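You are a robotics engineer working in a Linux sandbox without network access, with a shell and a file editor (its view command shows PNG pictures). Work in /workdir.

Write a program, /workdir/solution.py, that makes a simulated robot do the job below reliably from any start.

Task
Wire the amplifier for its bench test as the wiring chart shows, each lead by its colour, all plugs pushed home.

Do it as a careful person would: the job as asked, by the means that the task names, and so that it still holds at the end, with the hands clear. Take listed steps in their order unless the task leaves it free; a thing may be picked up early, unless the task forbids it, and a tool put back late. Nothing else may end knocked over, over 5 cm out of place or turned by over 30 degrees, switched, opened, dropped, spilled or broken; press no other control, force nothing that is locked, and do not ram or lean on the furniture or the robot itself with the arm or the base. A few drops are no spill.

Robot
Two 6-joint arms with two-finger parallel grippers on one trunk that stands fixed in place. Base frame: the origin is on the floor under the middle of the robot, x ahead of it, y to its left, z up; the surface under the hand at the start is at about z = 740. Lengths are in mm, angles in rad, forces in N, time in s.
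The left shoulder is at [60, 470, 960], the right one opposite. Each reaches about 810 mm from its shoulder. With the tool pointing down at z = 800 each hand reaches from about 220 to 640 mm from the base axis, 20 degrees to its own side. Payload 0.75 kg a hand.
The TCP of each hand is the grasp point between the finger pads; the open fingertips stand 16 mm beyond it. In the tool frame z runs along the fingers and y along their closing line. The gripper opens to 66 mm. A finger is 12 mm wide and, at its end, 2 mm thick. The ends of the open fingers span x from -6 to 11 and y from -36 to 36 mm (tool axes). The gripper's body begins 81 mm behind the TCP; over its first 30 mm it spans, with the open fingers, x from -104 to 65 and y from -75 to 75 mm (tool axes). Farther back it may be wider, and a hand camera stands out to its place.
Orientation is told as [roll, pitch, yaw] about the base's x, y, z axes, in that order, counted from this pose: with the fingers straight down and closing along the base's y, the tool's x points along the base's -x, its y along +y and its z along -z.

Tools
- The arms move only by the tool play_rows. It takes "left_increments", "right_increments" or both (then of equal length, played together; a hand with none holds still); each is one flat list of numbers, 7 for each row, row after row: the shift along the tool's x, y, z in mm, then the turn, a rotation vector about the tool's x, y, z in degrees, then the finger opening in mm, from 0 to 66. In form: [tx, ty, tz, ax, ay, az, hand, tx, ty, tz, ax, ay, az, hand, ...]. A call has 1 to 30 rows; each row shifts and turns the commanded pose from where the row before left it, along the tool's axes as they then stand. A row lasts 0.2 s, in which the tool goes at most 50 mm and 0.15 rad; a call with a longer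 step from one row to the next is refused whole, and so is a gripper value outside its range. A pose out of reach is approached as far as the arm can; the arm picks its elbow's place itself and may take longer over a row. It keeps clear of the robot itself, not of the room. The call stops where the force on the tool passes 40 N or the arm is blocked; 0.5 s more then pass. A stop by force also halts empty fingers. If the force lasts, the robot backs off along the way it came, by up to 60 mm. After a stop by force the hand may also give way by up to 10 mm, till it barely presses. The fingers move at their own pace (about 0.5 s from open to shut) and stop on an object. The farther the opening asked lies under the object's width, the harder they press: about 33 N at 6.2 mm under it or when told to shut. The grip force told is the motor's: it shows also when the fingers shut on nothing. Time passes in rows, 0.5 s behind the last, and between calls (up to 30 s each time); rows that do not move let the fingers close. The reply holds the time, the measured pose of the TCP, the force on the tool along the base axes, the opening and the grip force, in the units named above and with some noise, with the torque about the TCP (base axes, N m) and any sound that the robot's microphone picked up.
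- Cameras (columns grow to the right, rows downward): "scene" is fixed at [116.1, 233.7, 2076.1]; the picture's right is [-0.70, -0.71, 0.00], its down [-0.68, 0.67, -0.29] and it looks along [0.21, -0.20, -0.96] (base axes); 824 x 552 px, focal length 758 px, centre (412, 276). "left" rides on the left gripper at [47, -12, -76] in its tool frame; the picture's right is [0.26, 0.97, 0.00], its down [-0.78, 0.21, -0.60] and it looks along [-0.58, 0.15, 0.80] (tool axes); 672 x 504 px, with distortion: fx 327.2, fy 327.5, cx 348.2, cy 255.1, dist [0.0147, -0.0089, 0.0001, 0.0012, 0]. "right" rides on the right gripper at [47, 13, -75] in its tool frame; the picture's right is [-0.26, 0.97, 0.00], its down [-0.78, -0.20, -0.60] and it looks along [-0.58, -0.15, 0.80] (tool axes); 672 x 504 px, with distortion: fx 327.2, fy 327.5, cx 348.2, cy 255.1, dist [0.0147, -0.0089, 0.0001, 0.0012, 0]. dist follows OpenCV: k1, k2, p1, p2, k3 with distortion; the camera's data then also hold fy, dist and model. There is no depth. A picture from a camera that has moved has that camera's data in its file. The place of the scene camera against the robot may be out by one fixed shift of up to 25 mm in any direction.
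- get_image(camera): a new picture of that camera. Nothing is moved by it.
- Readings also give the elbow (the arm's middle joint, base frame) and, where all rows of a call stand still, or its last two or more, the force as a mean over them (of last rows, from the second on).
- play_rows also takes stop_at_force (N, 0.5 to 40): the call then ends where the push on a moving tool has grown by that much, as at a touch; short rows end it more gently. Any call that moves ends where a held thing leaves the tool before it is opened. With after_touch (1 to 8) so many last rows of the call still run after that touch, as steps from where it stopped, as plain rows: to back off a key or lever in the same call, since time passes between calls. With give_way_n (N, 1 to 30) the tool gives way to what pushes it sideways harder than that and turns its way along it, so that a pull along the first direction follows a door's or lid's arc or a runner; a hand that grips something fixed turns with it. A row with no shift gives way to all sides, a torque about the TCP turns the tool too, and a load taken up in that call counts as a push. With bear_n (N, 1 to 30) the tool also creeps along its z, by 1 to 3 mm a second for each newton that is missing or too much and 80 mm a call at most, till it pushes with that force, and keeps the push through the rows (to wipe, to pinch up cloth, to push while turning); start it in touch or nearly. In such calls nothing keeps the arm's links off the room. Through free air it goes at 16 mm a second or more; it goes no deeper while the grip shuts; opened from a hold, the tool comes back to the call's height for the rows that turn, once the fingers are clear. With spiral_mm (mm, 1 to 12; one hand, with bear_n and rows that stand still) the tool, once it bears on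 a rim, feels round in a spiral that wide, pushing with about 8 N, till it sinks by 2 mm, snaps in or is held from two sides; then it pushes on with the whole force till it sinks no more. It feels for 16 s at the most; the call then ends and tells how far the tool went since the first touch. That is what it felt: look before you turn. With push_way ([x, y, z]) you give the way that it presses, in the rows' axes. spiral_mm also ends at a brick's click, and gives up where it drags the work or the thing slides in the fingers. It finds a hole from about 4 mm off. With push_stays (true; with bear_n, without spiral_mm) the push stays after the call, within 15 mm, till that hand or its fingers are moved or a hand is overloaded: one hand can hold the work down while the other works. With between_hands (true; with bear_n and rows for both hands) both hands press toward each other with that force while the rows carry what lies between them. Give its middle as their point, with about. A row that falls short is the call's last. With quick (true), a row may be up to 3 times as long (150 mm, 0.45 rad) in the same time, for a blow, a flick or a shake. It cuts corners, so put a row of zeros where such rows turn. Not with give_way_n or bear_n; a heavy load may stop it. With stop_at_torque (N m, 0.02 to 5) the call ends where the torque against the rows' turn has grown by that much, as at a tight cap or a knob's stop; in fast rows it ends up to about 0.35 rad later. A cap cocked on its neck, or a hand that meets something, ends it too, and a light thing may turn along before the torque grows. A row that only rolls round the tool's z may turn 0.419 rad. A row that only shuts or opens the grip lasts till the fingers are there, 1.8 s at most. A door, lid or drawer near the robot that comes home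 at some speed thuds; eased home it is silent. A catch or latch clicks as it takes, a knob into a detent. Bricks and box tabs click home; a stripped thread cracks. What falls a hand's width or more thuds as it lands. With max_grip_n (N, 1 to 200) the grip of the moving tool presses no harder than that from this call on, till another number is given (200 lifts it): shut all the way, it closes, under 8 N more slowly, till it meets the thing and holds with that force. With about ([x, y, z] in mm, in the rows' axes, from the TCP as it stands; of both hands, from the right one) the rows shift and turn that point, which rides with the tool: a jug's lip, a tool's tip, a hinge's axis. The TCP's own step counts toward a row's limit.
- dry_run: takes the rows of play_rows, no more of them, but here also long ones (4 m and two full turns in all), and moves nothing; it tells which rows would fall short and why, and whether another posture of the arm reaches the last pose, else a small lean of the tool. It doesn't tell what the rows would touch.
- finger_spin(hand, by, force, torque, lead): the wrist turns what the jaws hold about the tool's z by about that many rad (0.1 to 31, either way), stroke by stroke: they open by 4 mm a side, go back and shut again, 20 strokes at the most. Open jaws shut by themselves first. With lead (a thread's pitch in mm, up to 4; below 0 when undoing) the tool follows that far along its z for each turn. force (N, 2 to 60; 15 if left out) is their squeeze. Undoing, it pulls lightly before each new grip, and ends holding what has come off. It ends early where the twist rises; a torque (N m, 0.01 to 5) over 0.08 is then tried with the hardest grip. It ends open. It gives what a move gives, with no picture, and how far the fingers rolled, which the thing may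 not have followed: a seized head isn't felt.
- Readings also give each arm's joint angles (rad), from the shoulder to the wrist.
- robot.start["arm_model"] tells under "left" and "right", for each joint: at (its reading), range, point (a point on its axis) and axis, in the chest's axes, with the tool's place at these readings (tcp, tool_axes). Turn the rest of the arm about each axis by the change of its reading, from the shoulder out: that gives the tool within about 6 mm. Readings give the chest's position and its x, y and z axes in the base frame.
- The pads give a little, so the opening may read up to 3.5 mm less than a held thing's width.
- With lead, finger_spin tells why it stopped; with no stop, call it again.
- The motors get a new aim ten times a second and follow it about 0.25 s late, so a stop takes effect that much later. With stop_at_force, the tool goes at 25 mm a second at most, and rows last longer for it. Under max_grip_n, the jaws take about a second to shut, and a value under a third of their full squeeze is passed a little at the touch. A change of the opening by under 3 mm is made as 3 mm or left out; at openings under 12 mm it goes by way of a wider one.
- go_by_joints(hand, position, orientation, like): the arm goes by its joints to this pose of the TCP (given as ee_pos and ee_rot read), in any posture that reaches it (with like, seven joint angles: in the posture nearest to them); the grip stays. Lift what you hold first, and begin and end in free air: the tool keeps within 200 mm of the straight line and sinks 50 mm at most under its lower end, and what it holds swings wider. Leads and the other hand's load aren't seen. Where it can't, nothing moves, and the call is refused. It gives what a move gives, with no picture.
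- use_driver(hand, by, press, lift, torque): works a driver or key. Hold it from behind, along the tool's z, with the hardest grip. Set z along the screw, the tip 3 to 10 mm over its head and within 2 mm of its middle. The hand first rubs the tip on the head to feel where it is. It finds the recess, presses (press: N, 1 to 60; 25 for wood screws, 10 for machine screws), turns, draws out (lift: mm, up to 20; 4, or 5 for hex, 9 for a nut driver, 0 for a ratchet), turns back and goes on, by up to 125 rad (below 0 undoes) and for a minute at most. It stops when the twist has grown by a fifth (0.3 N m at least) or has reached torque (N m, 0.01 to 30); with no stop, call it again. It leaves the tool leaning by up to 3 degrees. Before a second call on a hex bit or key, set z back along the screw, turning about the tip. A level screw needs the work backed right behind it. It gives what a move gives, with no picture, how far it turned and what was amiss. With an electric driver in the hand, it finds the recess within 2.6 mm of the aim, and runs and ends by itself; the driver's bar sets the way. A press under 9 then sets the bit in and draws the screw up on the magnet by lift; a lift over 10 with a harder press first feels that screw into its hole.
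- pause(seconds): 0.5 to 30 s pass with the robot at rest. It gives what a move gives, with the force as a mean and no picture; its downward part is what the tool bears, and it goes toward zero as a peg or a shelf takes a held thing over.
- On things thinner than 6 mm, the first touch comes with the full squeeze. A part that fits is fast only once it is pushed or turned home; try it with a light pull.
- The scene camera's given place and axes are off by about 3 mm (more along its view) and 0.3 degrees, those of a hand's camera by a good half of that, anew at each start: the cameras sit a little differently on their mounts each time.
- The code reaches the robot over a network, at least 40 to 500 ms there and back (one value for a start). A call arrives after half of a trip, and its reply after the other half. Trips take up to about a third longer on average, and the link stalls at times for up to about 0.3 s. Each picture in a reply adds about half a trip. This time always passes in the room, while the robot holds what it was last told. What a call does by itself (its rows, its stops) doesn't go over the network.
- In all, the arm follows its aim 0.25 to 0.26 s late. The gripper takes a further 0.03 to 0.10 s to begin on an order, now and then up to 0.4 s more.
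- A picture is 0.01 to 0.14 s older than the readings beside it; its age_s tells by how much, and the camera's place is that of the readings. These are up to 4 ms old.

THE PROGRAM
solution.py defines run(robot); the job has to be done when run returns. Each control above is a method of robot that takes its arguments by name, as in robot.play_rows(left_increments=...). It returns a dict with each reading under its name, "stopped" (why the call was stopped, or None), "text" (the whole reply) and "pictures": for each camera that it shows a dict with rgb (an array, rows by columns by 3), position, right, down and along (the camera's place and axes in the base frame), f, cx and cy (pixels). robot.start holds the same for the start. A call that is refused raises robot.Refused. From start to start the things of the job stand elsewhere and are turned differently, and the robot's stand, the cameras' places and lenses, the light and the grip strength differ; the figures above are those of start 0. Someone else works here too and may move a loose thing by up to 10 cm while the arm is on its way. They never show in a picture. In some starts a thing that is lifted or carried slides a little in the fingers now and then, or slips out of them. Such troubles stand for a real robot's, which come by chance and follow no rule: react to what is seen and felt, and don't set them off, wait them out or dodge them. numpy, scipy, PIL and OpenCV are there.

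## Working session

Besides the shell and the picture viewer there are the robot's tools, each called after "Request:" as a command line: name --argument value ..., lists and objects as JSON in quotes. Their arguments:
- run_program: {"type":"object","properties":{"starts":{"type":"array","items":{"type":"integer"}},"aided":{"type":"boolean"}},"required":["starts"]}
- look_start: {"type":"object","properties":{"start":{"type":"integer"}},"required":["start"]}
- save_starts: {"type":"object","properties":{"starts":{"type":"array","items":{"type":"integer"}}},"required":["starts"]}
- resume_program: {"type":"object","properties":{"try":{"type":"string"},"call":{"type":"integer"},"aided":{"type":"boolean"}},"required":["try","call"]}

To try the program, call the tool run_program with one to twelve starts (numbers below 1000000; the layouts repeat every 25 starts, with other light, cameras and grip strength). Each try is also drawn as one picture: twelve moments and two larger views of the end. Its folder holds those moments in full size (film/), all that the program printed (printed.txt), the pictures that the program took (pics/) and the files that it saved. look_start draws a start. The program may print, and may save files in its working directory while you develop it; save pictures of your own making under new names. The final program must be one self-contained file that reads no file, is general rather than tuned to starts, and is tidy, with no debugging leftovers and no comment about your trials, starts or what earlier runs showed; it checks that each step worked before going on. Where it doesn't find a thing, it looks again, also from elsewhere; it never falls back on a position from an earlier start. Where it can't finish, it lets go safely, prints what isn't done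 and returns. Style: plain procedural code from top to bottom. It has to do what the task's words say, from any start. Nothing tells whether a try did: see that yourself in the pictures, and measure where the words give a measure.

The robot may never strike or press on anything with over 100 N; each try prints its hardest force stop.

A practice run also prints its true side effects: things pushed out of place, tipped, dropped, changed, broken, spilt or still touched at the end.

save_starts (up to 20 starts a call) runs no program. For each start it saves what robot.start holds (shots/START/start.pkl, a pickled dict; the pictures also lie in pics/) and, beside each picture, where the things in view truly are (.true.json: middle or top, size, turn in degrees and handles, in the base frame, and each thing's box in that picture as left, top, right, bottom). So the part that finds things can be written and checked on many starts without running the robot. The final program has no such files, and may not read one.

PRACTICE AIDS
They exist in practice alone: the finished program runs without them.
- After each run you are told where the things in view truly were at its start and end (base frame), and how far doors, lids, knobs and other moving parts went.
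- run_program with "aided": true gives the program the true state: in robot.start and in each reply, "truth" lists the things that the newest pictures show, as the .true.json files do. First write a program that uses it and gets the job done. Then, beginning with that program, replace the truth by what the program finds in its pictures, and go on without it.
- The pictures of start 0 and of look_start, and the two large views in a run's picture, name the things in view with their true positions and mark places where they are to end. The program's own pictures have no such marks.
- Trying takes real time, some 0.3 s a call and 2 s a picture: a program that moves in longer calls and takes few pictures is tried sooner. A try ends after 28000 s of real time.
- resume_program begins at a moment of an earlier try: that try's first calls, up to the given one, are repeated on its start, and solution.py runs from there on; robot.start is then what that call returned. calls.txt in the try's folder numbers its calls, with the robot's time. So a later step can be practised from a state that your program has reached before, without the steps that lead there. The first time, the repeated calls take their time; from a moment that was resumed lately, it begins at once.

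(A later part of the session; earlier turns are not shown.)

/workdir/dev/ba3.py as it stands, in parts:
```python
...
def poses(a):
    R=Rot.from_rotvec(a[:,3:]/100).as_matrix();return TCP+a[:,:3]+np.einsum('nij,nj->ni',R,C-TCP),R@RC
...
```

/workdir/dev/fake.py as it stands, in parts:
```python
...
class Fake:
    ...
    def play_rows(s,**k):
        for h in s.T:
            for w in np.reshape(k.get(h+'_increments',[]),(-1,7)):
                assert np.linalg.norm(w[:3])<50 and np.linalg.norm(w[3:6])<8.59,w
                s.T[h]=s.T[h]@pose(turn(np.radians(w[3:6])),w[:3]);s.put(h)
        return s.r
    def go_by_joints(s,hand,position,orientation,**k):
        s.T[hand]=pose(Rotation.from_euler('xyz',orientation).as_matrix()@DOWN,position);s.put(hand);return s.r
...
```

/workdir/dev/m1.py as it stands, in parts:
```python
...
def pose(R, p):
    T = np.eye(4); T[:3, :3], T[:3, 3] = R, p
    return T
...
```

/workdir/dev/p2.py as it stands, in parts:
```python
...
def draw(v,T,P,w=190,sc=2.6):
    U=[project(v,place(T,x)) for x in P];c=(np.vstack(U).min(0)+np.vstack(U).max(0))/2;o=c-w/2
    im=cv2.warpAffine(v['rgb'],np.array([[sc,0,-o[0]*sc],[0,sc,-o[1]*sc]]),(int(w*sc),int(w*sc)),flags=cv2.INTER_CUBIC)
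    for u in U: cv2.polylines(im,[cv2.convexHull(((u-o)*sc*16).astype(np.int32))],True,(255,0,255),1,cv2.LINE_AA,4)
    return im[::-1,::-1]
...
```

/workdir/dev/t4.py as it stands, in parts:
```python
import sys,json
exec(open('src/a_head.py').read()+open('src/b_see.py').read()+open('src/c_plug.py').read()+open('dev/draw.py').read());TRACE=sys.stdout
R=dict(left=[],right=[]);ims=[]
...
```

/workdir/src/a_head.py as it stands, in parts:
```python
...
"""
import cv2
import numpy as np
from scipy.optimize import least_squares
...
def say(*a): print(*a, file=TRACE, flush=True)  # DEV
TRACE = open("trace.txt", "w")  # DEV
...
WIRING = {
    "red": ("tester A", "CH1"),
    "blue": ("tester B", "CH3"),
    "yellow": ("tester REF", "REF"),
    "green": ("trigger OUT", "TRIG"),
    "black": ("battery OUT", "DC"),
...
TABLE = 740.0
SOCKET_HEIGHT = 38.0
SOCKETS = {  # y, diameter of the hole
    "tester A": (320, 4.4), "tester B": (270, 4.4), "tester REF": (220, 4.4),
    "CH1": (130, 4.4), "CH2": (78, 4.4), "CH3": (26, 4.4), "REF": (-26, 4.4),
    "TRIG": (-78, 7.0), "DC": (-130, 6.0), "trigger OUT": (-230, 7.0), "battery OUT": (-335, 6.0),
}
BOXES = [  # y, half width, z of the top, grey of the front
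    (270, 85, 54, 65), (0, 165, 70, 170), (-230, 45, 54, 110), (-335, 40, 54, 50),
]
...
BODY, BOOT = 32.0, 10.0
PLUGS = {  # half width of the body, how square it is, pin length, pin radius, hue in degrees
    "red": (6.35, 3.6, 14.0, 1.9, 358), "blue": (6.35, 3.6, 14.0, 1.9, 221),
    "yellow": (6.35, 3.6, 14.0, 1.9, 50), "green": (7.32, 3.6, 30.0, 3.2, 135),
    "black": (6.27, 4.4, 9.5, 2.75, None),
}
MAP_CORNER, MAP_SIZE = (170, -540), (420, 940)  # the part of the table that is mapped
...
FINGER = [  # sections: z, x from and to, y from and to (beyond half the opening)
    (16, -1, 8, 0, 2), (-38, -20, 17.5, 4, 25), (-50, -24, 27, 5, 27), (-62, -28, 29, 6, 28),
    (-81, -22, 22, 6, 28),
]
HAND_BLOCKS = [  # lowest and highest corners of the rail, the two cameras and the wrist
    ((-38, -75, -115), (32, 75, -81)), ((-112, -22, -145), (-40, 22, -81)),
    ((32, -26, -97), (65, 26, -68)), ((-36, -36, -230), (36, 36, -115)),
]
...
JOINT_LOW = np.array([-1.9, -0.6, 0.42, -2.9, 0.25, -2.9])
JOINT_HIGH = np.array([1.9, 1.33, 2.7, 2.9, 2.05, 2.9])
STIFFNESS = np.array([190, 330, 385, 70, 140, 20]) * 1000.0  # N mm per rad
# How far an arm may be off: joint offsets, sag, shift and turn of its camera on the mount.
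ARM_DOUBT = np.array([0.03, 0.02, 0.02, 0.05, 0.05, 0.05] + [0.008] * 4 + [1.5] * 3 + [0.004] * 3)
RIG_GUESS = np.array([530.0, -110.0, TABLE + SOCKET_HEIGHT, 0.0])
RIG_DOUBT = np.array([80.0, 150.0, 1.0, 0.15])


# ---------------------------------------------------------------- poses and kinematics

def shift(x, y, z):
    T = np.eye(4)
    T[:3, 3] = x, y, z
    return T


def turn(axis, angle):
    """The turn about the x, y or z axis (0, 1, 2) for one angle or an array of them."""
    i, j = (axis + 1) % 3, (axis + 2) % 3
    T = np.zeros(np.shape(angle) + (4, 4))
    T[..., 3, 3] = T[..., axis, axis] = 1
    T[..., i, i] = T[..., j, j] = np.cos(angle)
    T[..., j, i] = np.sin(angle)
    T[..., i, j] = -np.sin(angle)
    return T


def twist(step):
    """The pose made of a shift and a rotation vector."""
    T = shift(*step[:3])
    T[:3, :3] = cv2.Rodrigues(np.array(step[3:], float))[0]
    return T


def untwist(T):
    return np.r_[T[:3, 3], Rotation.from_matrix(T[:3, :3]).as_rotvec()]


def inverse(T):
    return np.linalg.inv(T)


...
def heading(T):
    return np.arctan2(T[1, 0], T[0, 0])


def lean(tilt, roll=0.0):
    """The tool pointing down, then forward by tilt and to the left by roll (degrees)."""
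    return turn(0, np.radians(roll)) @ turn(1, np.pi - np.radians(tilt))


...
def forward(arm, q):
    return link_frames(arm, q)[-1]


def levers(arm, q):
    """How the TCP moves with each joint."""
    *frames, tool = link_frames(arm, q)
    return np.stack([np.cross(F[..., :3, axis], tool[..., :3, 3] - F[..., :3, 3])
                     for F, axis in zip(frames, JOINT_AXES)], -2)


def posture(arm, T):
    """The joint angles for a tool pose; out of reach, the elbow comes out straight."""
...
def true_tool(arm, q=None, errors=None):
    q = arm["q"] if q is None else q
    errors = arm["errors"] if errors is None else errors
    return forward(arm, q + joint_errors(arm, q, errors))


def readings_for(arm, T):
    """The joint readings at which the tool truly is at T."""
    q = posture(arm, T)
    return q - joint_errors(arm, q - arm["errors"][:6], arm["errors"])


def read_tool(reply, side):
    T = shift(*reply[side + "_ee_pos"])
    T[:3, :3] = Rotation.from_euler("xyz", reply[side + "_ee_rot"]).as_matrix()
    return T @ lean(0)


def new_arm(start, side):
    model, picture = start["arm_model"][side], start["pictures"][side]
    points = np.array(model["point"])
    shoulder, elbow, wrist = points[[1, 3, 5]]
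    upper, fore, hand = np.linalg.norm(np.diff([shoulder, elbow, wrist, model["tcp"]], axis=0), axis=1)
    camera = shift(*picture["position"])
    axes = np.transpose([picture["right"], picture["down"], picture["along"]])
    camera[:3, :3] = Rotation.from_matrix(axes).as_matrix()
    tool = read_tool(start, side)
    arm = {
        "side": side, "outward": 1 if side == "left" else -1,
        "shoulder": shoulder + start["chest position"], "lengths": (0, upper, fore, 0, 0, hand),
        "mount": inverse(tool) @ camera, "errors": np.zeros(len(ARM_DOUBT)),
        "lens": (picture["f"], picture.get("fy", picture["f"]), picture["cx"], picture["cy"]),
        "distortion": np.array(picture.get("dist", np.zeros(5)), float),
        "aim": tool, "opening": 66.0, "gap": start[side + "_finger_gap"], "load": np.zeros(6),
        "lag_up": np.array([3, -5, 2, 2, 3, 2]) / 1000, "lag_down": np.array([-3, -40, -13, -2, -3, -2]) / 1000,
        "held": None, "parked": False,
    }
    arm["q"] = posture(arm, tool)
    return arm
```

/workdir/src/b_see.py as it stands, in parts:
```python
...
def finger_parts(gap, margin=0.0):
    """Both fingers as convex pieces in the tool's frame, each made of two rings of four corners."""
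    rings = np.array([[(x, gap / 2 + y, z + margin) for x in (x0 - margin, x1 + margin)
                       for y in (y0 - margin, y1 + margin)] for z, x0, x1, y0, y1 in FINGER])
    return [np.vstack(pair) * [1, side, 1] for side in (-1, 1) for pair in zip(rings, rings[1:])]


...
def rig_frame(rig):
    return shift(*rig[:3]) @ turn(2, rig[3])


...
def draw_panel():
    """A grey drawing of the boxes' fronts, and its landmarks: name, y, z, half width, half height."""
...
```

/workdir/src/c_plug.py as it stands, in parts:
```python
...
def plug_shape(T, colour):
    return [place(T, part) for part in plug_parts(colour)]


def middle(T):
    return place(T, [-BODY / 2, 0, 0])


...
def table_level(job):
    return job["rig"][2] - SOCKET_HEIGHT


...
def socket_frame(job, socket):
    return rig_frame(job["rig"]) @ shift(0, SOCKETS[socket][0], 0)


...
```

```bash
cd /workdir && python3 - <<'EOF'
import re
p='src/a_head.py';s=open(p).read()
s=s.replace('import cv2\nimport numpy','import itertools\nimport re\n\nimport cv2\nimport numpy')
s=s.replace('''"held": None, "parked": False,''','''"held": None, "parked": False, "adrift": True,''')
s=s.replace('''RIG_DOUBT = np.array([80.0, 150.0, 1.0, 0.15])
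''','''RIG_DOUBT = np.array([80.0, 150.0, 1.0, 0.15])

# Places to look from: x, y, z, yaw and tilt of the tool in degrees.
PANEL_VIEWS = {
    "left": [(330, 60, 950, 0, 42), (370, 200, 920, 0, 40), (370, 130, 900, -45, 35),
             (350, -40, 900, -10, 35), (420, 150, 850, -5, 25), (370, 40, 890, 30, 25)],
    "right": [(330, -130, 950, 0, 42), (370, -330, 920, 0, 40), (370, -260, 900, 45, 35),
              (350, -10, 900, 10, 35), (420, -280, 850, 5, 25), (370, -170, 890, -30, 25)],
}
TABLE_VIEWS = [
    ("left", (350, 40, 980, 0, 15)), ("left", (250, 40, 980, 0, 8)),
    ("right", (350, -240, 980, 0, 15)), ("right", (250, -240, 980, 0, 8)),
    ("left", (370, 60, 960, -90, 10)), ("right", (370, -240, 960, 90, 10)),
    ("left", (370, 260, 960, -90, 10)), ("right", (370, -440, 960, 90, 10)),
]
PARKED = (290, 400, 1000)


class Setback(Exception):
    """A step didn't work out."""
''')
open(p,'w').write(s)
EOF
cat > src/d_move.py <<'EOF'
# ---------------------------------------------------------------- moving

def take_reply(job, arm, reply):
    """Note a reply's readings and sounds. A stop leaves the arm aiming at where it is."""
    for side, each in job["arms"].items():
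        each["q"], each["gap"] = posture(each, read_tool(reply, side)), reply[side + "_finger_gap"]
    job["sounds"] += re.findall("snap|pop", str(reply.get("heard")))
    job["calls"] = job.get("calls", 0) + 1; job["reply"] = reply  # DEV
    say(f"     c{job['calls']} {arm['side'][0]} t={reply['clock']:.0f}", true_tool(arm)[:3, 3], "q", np.round(arm["q"] * 100).astype(int), "lag", np.round((posture(arm, arm["aim"]) - arm["q"]) * 1e3).astype(int), "F", reply[arm["side"] + "_contact_force"], "gap", arm["gap"], reply.get("heard") or "", reply["stopped"] or "")  # DEV
    if reply["stopped"]:
        arm.update(aim=read_tool(reply, arm["side"]), load=np.zeros(6), adrift=True)
        raise Setback(reply["stopped"])


def play(job, arm, aims):
    """Lead the commanded pose through these poses."""
    rows = []
    for aim in aims:
        start, move = arm["aim"], untwist(inverse(arm["aim"]) @ aim)
        count = int(max(np.linalg.norm(move[:3]) / 48, np.linalg.norm(move[3:]) / 0.145)) + 1
        for k in range(1, count + 1):
            step = untwist(inverse(arm["aim"]) @ start @ twist(move * k / count))
            rows.append([*step[:3], *np.degrees(step[3:]), arm["opening"]])
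            arm["aim"] = arm["aim"] @ twist(step)
    for first in range(0, len(rows), 30):
        increments = {arm["side"] + "_increments": np.ravel(rows[first:first + 30]).tolist()}
        take_reply(job, arm, job["robot"].play_rows(**increments))


def drive(job, arm, postures, push=None):
    """Take the arm through these readings, and push with a force if one is given.

    Each joint's aim leads by what friction and weight hold it back, which is learnt on the way.
    """
    lag = posture(arm, arm["aim"]) - arm["q"] - arm["load"]
    arm["load"] = np.zeros(6) if push is None else levers(arm, arm["q"]) @ push / STIFFNESS
    arm["parked"] = False
    way, last, aims = np.zeros(6), arm["q"], []
    for q in postures:
        way, last = np.where(abs(q - last) > 3e-4, np.sign(q - last), way), q
        lead = np.select([way > 0, way < 0], [arm["lag_up"], arm["lag_down"]], lag)
        aims.append(forward(arm, q + lead + arm["load"]))
    play(job, arm, aims + aims[-1:])
    if push is None:
        lag = posture(arm, arm["aim"]) - arm["q"]
        arm["lag_up"] += (way > 0) * LAG_GAINS * (lag - arm["lag_up"])
        arm["lag_down"] += (way < 0) * LAG_GAINS * (lag - arm["lag_down"])


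def set_fingers(job, arm, opening):
    arm["opening"] = float(opening)
    play(job, arm, [arm["aim"]] * 4)


def pin_down_aim(job, arm):
    """Command the present pose outright, so that the commanded pose is known again."""
    if arm["adrift"]:
        arm["aim"] = forward(arm, arm["q"] + (arm["lag_up"] + arm["lag_down"]) / 2)
        angles = Rotation.from_matrix((arm["aim"] @ lean(0))[:3, :3]).as_euler("xyz")
        take_reply(job, arm, job["robot"].go_by_joints(
            hand=arm["side"], position=arm["aim"][:3, 3].tolist(), orientation=angles.tolist()))
        arm["adrift"] = False


def straight(arm, start, goal, step):
    """The readings along the straight way between two tool poses."""
    move = untwist(inverse(start) @ goal)
    count = int(max(np.linalg.norm(move[:3]), 300 * np.linalg.norm(move[3:])) / step) + 1
    return np.array([readings_for(arm, start @ twist(move * k / count)) for k in range(1, count + 1)])


def swing(arm, start, goal, step):
    """The readings between two tool poses as all joints turn evenly."""
    ends = readings_for(arm, start), readings_for(arm, goal)
    count = int((abs(ends[1] - ends[0]) * [650, 650, 450, 300, 300, 300]).max() / step) + 1
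    return np.linspace(*ends, count + 1)[1:]


def glide(job, arm, goal, step=15.0):
    drive(job, arm, straight(arm, true_tool(arm), goal, step))


def hand_points(opening):
    """Points along the edges of the hand's parts, in the tool's frame."""
    blocks = [np.array(list(itertools.product(*zip(*block)))) for block in HAND_BLOCKS]
    parts = np.array(finger_parts(opening) + blocks)
    ends = np.array([(a, a | bit) for a in range(8) for bit in (1, 2, 4) if not a & bit])
    return np.linspace(parts[:, ends[:, 0]], parts[:, ends[:, 1]], 7).reshape(-1, 3)


def clearance(job, points):
    """How far the nearest of these points is from the boxes, the chart and the plugs in the sockets."""
    blocks = [((0, y - half, -60), (200, y + half, top)) for y, half, top, _ in BOXES]
    blocks += [((-11, -400, -60), (200, 380, 8 - SOCKET_HEIGHT)), ((120, -400, -60), (300, 380, 280))]
    blocks += [((-50, SOCKETS[name][0] - 8, -8), (0, SOCKETS[name][0] + 8, 8)) for name in job["plugged"]]
    local = place(inverse(rig_frame(job["rig"])), points)
    return min(np.maximum(np.subtract(low, local), local - high).max(1).min() for low, high in blocks)


def is_free(job, arm, path):
    """Whether the hand and its load stay well clear along a path, the more so away from its ends."""
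    if (path < JOINT_LOW - 0.1).any() or (path > JOINT_HIGH + 0.1).any():
        return False
    if abs(np.diff(path, axis=0, prepend=[arm["q"]])).max() > 0.3:
        return False
    points = hand_points(arm["gap"])
    if arm["held"]:
        points = np.vstack([points, *plug_shape(arm["held"]["pose"], arm["held"]["colour"])])
    tools = true_tool(arm, np.vstack([arm["q"], path]))
    room = np.array([min(clearance(job, p), p[:, 2].min() - table_level(job) - 15)
                     for p in (place(T, points) for T in tools)])
    wanted = [room[end] - 2 + 0.15 * np.linalg.norm(tools[:, :3, 3] - tools[end, :3, 3], axis=1) for end in (0, -1)]
    return (room > np.minimum(np.minimum(*wanted), 25)).all()


def travel(job, arm, goal):
    """Bring the tool to a pose through free air, with the other arm out of the way."""
    for other in job["arms"].values():
        if other is not arm:
            park(job, other)
    follow_free_way(job, arm, goal)


def follow_free_way(job, arm, goal):
    pin_down_aim(job, arm)
    start = true_tool(arm)
    rise = [shift(-25, 0, np.clip(TABLE + 130 - T[2, 3], 0, 60)) @ T for T in (start, goal)]
    between = (start[1, 3] + goal[1, 3]) / 2
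    hub = shift(330, between, TABLE + 170) @ turn(2, -0.7 * arm["outward"]) @ lean(20)
    for vias in ([], rise[1:], rise[:1], rise, [hub], [rise[0], hub, rise[1]]):
        stations = [start, *vias, goal]
        for way in (straight, swing):
            path = np.vstack([way(arm, *leg, 28.0) for leg in zip(stations, stations[1:])])
            if is_free(job, arm, path):
                say("   way", len(vias), way.__name__, len(path))  # DEV
                return drive(job, arm, path)
    raise Setback("there is no free way")


def park(job, arm):
    if not arm["parked"]:
        x, y, z = PARKED
        follow_free_way(job, arm, viewpoint(x, y * arm["outward"], z, -20 * arm["outward"], 10))
        arm["parked"] = True


def viewpoint(x, y, z, yaw, tilt):
    return shift(x, y, z) @ turn(2, np.radians(yaw)) @ lean(tilt)
EOF
python3 - <<'EOF'
p='/workdir/src/a_head.py';s=open(p).read()
s=s.replace('''# How far an arm may be off''','''LAG_GAINS = np.array([0.5, 0.8, 0.7, 0.3, 0.3, 0.3])
# How far an arm may be off''')
open(p,'w').write(s)
EOF
cat > src/e_plan.py <<'EOF'
# ---------------------------------------------------------------- choosing grips

def grip_pose(plug, colour, grip):
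    """The tool's pose for a grip on a lying plug, with the fingertips just off the table."""
    T = shift(*place(plug, [-grip["along"], 0, 0])) @ turn(2, heading(plug) + grip["flip"] * np.pi)
    T = T @ lean(grip["tilt"], grip["roll"]) @ shift(-(FINGER[0][1] + FINGER[0][2]) / 2, 0, -FINGER[0][0])
    lowest = place(T, np.vstack(finger_parts(grip["opening"])))[:, 2].min()
    floor = middle(plug)[2] - PLUGS[colour][0] + grip["height"]
    return T @ shift(0, 0, (floor - lowest) / T[2, 2])


def new_grip(colour, tilt, roll=0, flip=0):
    slack = 11 if roll == 0 else 7
    return {"tilt": tilt, "roll": roll, "flip": flip, "along": BODY / 2, "height": 1.0,
            "opening": 2 * PLUGS[colour][0] + slack}


def strain(job, arm, T, opening):
    """How awkward it is to come to a tool pose along the fingers; endless where that can't be done."""
    q = np.array([readings_for(arm, T), readings_for(arm, T @ shift(0, 0, -HOVER))])
    margins = np.minimum(q - JOINT_LOW, JOINT_HIGH - q).min(0)
    if margins.min() < 0:
        return np.inf
    room = clearance(job, place(T, hand_points(opening)))
    return np.inf if room < 2 else np.exp(-margins / 0.2).sum() + 3 * np.exp(-room / 4)


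def best_roll(job, arm, held, socket):
    """The roll about the pin, in degrees, at which a held plug goes in most easily, and its strain."""
    home = socket_frame(job, socket)
    costs = [(strain(job, arm, home @ turn(0, np.radians(roll)) @ inverse(held), 24) + (roll / 50) ** 2, roll)
             for roll in range(-40, 41, 10)]
    return min(costs)


def push_costs(job, colour, socket):
    """For each arm and tilt of the grip, how awkward it is to plug this socket."""
    costs = {}
    for arm, tilt in itertools.product(job["arms"].values(), (15, 20, 25, 30, 35)):
        held = inverse(grip_pose(np.eye(4), colour, new_grip(colour, tilt)))
        costs[arm["side"], tilt] = best_roll(job, arm, held, socket)[0] + ((tilt - 22) / 30) ** 2
    return {key: cost for key, cost in costs.items() if cost < np.inf}


def plan_direct(job, plug, colour, pushes, rolls=(0, -10, 10)):
    """The best grip that takes a plug from where it lies into its socket: cost, arm and grip."""
    best = np.inf, None, None
    for ((side, tilt), cost), roll in itertools.product(pushes.items(), rolls):
        arm, grip = job["arms"][side], new_grip(colour, tilt, roll)
        cost += (roll / 15) ** 2
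        if cost < best[0]:
            cost += strain(job, arm, grip_pose(plug, colour, grip), grip["opening"])
        if cost < best[0]:
            best = cost, arm, grip
    return best


def plan_relay(job, plug, colour, pushes):
    """The best way to lay a plug down elsewhere for a direct grip: arm, grip and the plug's new pose."""
    picks = []
    for arm, flip, tilt, roll in itertools.product(job["arms"].values(), (0, 1), range(-10, 41, 10),
                                                   (0, -12, 12, -22, 22, -32, 32)):
        grip = new_grip(colour, tilt, roll, flip)
        cost = strain(job, arm, grip_pose(plug, colour, grip), grip["opening"])
        if cost < np.inf:
            picks.append((cost + (roll / 25) ** 2 + (tilt / 60) ** 2 + 0.3 * flip, arm, grip))
    picks = sorted(picks, key=lambda pick: pick[0])[:12]
    spots = []
    for x, y, angle in itertools.product(range(270, 451, 30), range(-390, 241, 30), range(-120, 121, 30)):
        T = shift(x, y, middle(plug)[2]) @ turn(2, heading(plug) + np.radians(angle)) @ shift(BODY / 2, 0, 0)
        distance = np.linalg.norm(middle(T) - middle(plug))
        if distance < 300 and is_in_reach_of_cord(job, T, colour):
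            spots.append((distance / 200 + (angle / 90) ** 2 + clutter(job, T, plug), T))
    best = np.inf, None, None, None
    for cost, T in sorted(spots, key=lambda spot: spot[0]):
        if not picks or cost + picks[0][0] + min(pushes.values(), default=0) > best[0]:
            break
        cost += plan_direct(job, T, colour, pushes, rolls=(0,))[0]
        for pick_cost, arm, grip in picks:
            if cost + pick_cost < best[0]:
                total = cost + pick_cost + strain(job, arm, grip_pose(T, colour, grip), grip["opening"])
                if total < best[0]:
                    best = total, arm, grip, T
    return best


def is_in_reach_of_cord(job, T, colour):
    return all(np.linalg.norm(middle(T) - socket_frame(job, socket)[:3, 3]) < CORD_REACH
               for socket in WIRING[colour] if socket in job["plugged"])


def clutter(job, T, plug):
    """How crowded a spot on the table is, for laying down a plug that now lies elsewhere."""
    points = place(T, [(x, 0, 0) for x in range(-48, 33, 8)])
    cells = np.clip(points[:, :2] - MAP_CORNER, 0, np.subtract(MAP_SIZE, 1)).astype(int)
    room = job["room"][cells[:, 0], cells[:, 1]]
    near_rig = np.exp(place(inverse(rig_frame(job["rig"])), middle(T))[0] / 15 + 6)
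    return 3 * np.exp(-room[2:7].min() / 8) + np.exp(-room.min() / 5) + near_rig
EOF
python3 - <<'EOF'
p='/workdir/src/a_head.py';s=open(p).read()
s=s.replace('''PARKED = (290, 400, 1000)
''','''PARKED = (290, 400, 1000)
HOVER = 55.0  # how far back along the fingers the hand waits before a grip
CORD_REACH = 400.0  # how far a plug may be taken from its lead's other end
''')
open(p,'w').write(s)
EOF
cat > dev/ld.py <<'EOF'
import sys,json,glob
exec(''.join(open(f).read()+'\n\n' for f in sorted(glob.glob('src/*.py')))+open('dev/draw.py').read());TRACE=sys.stdout
def mkjob(n):
    st=pickle.load(open(f'shots/{n}/start.pkl','rb'));d,m=draw_panel()
    return dict(arms={s:new_arm(st,s) for s in('left','right')},rig=RIG_GUESS.copy(),drawing=d,marks=m,plugged={},sightings=dict(left=[],right=[]),room=np.full(MAP_SIZE,50.),sounds=[])
def truth(n):
    th={}
    for c in ['scene','left','right']:
        for t in json.load(open(f'shots/{n}/pics/000_{c}.true.json'))['things']: th[(t['name'],tuple(t['centre']))]=t
    return list(th.values())
EOF
cat > dev/t5.py <<'EOF'
exec(open('dev/ld.py').read())
job=mkjob(1)
for s,vs in PANEL_VIEWS.items():
    for v in vs: print(s,v,np.round(posture(job['arms'][s],viewpoint(*v)),2).tolist())
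for s,v in TABLE_VIEWS: print(s,v,np.round(posture(job['arms'][s],viewpoint(*v)),2).tolist())
print(np.round(posture(job['arms']['left'],viewpoint(290,400,1000,-20,10)),2).tolist())
for n in range(25):
    print(n,[(t['name'],t['centre'],t.get('yaw')) for t in truth(n) if 'plug' not in t['name'] and 'lead' not in t['name']])
EOF
python3 dev/t5.py
```

```text
left (330, 60, 950, 0, 42) [-1.25, 0.55, 1.45, 0.82, 1.05, -1.64]
left (370, 200, 920, 0, 40) [-0.98, 0.28, 1.93, 0.93, 0.73, -1.64]
left (370, 130, 900, -45, 35) [-0.85, 0.36, 1.87, 0.12, 0.31, -0.16]
left (350, -40, 900, -10, 35) [-1.22, 0.88, 1.0, 0.62, 1.02, -1.32]
left (420, 150, 850, -5, 25) [-0.85, 0.61, 1.6, 0.49, 0.67, -1.11]
left (370, 40, 890, 30, 25) [-1.11, 0.9, 0.94, 0.45, 1.35, -1.74]
right (330, -130, 950, 0, 42) [1.19, 0.35, 1.74, -0.87, 0.95, 1.68]
right (370, -330, 920, 0, 40) [0.66, -0.0, 2.27, -0.99, 0.49, 1.46]
right (370, -260, 900, 45, 35) [0.51, 0.13, 2.17, 0.57, 0.29, -0.77]
right (350, -10, 900, 10, 35) [1.19, 0.72, 1.28, -0.67, 0.9, 1.38]
right (420, -280, 850, 5, 25) [0.58, 0.4, 1.96, -0.49, 0.45, 0.9]
right (370, -170, 890, -30, 25) [0.97, 0.54, 1.56, -0.5, 1.06, 1.74]
left (350, 40, 980, 0, 15) [-1.06, 0.68, 0.97, 0.23, 1.37, -1.1]
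left (250, 40, 980, 0, 8) [-1.21, 0.56, 1.15, 0.13, 1.38, -1.23]
right (350, -240, 980, 0, 15) [0.77, 0.15, 1.73, -0.2, 1.09, 0.85]
right (250, -240, 980, 0, 8) [0.96, -0.02, 1.89, -0.12, 1.19, 1.0]
left (370, 60, 960, -90, 10) [-0.88, 0.67, 1.04, -0.12, 1.29, 0.71]
right (370, -240, 960, 90, 10) [0.56, 0.27, 1.63, 0.16, 1.15, -1.07]
left (370, 260, 960, -90, 10) [-0.51, 0.24, 1.67, -0.17, 1.15, 1.12]
right (370, -440, 960, 90, 10) [-0.02, 0.1, 1.84, 0.19, 1.21, -1.65]
[-0.29, -0.29, 2.05, -0.01, 1.21, 0.07]
0 []
1 [('wiring chart', [760.0, -176.0, 891.0], -87.0)]
2 [('wiring chart', [707.0, -84.0, 891.0], -85.0)]
3 []
4 []
5 [('wiring chart', [761.0, -141.0, 891.0], -88.0)]
6 []
7 [('wiring chart', [755.0, -213.0, 891.0], -93.0)]
8 []
9 []
10 []
11 []
12 [('wiring chart', [750.0, -140.0, 891.0], -93.0)]
13 []
14 [('wiring chart', [774.0, -125.0, 891.0], -91.0)]
15 []
16 []
17 []
18 []
19 [('wiring chart', [748.0, -176.0, 891.0], -89.0)]
20 [('wiring chart', [701.0, -90.0, 891.0], -87.0)]
21 []
22 []
23 [('wiring chart', [758.0, -71.0, 891.0], -95.0)]
24 []
```

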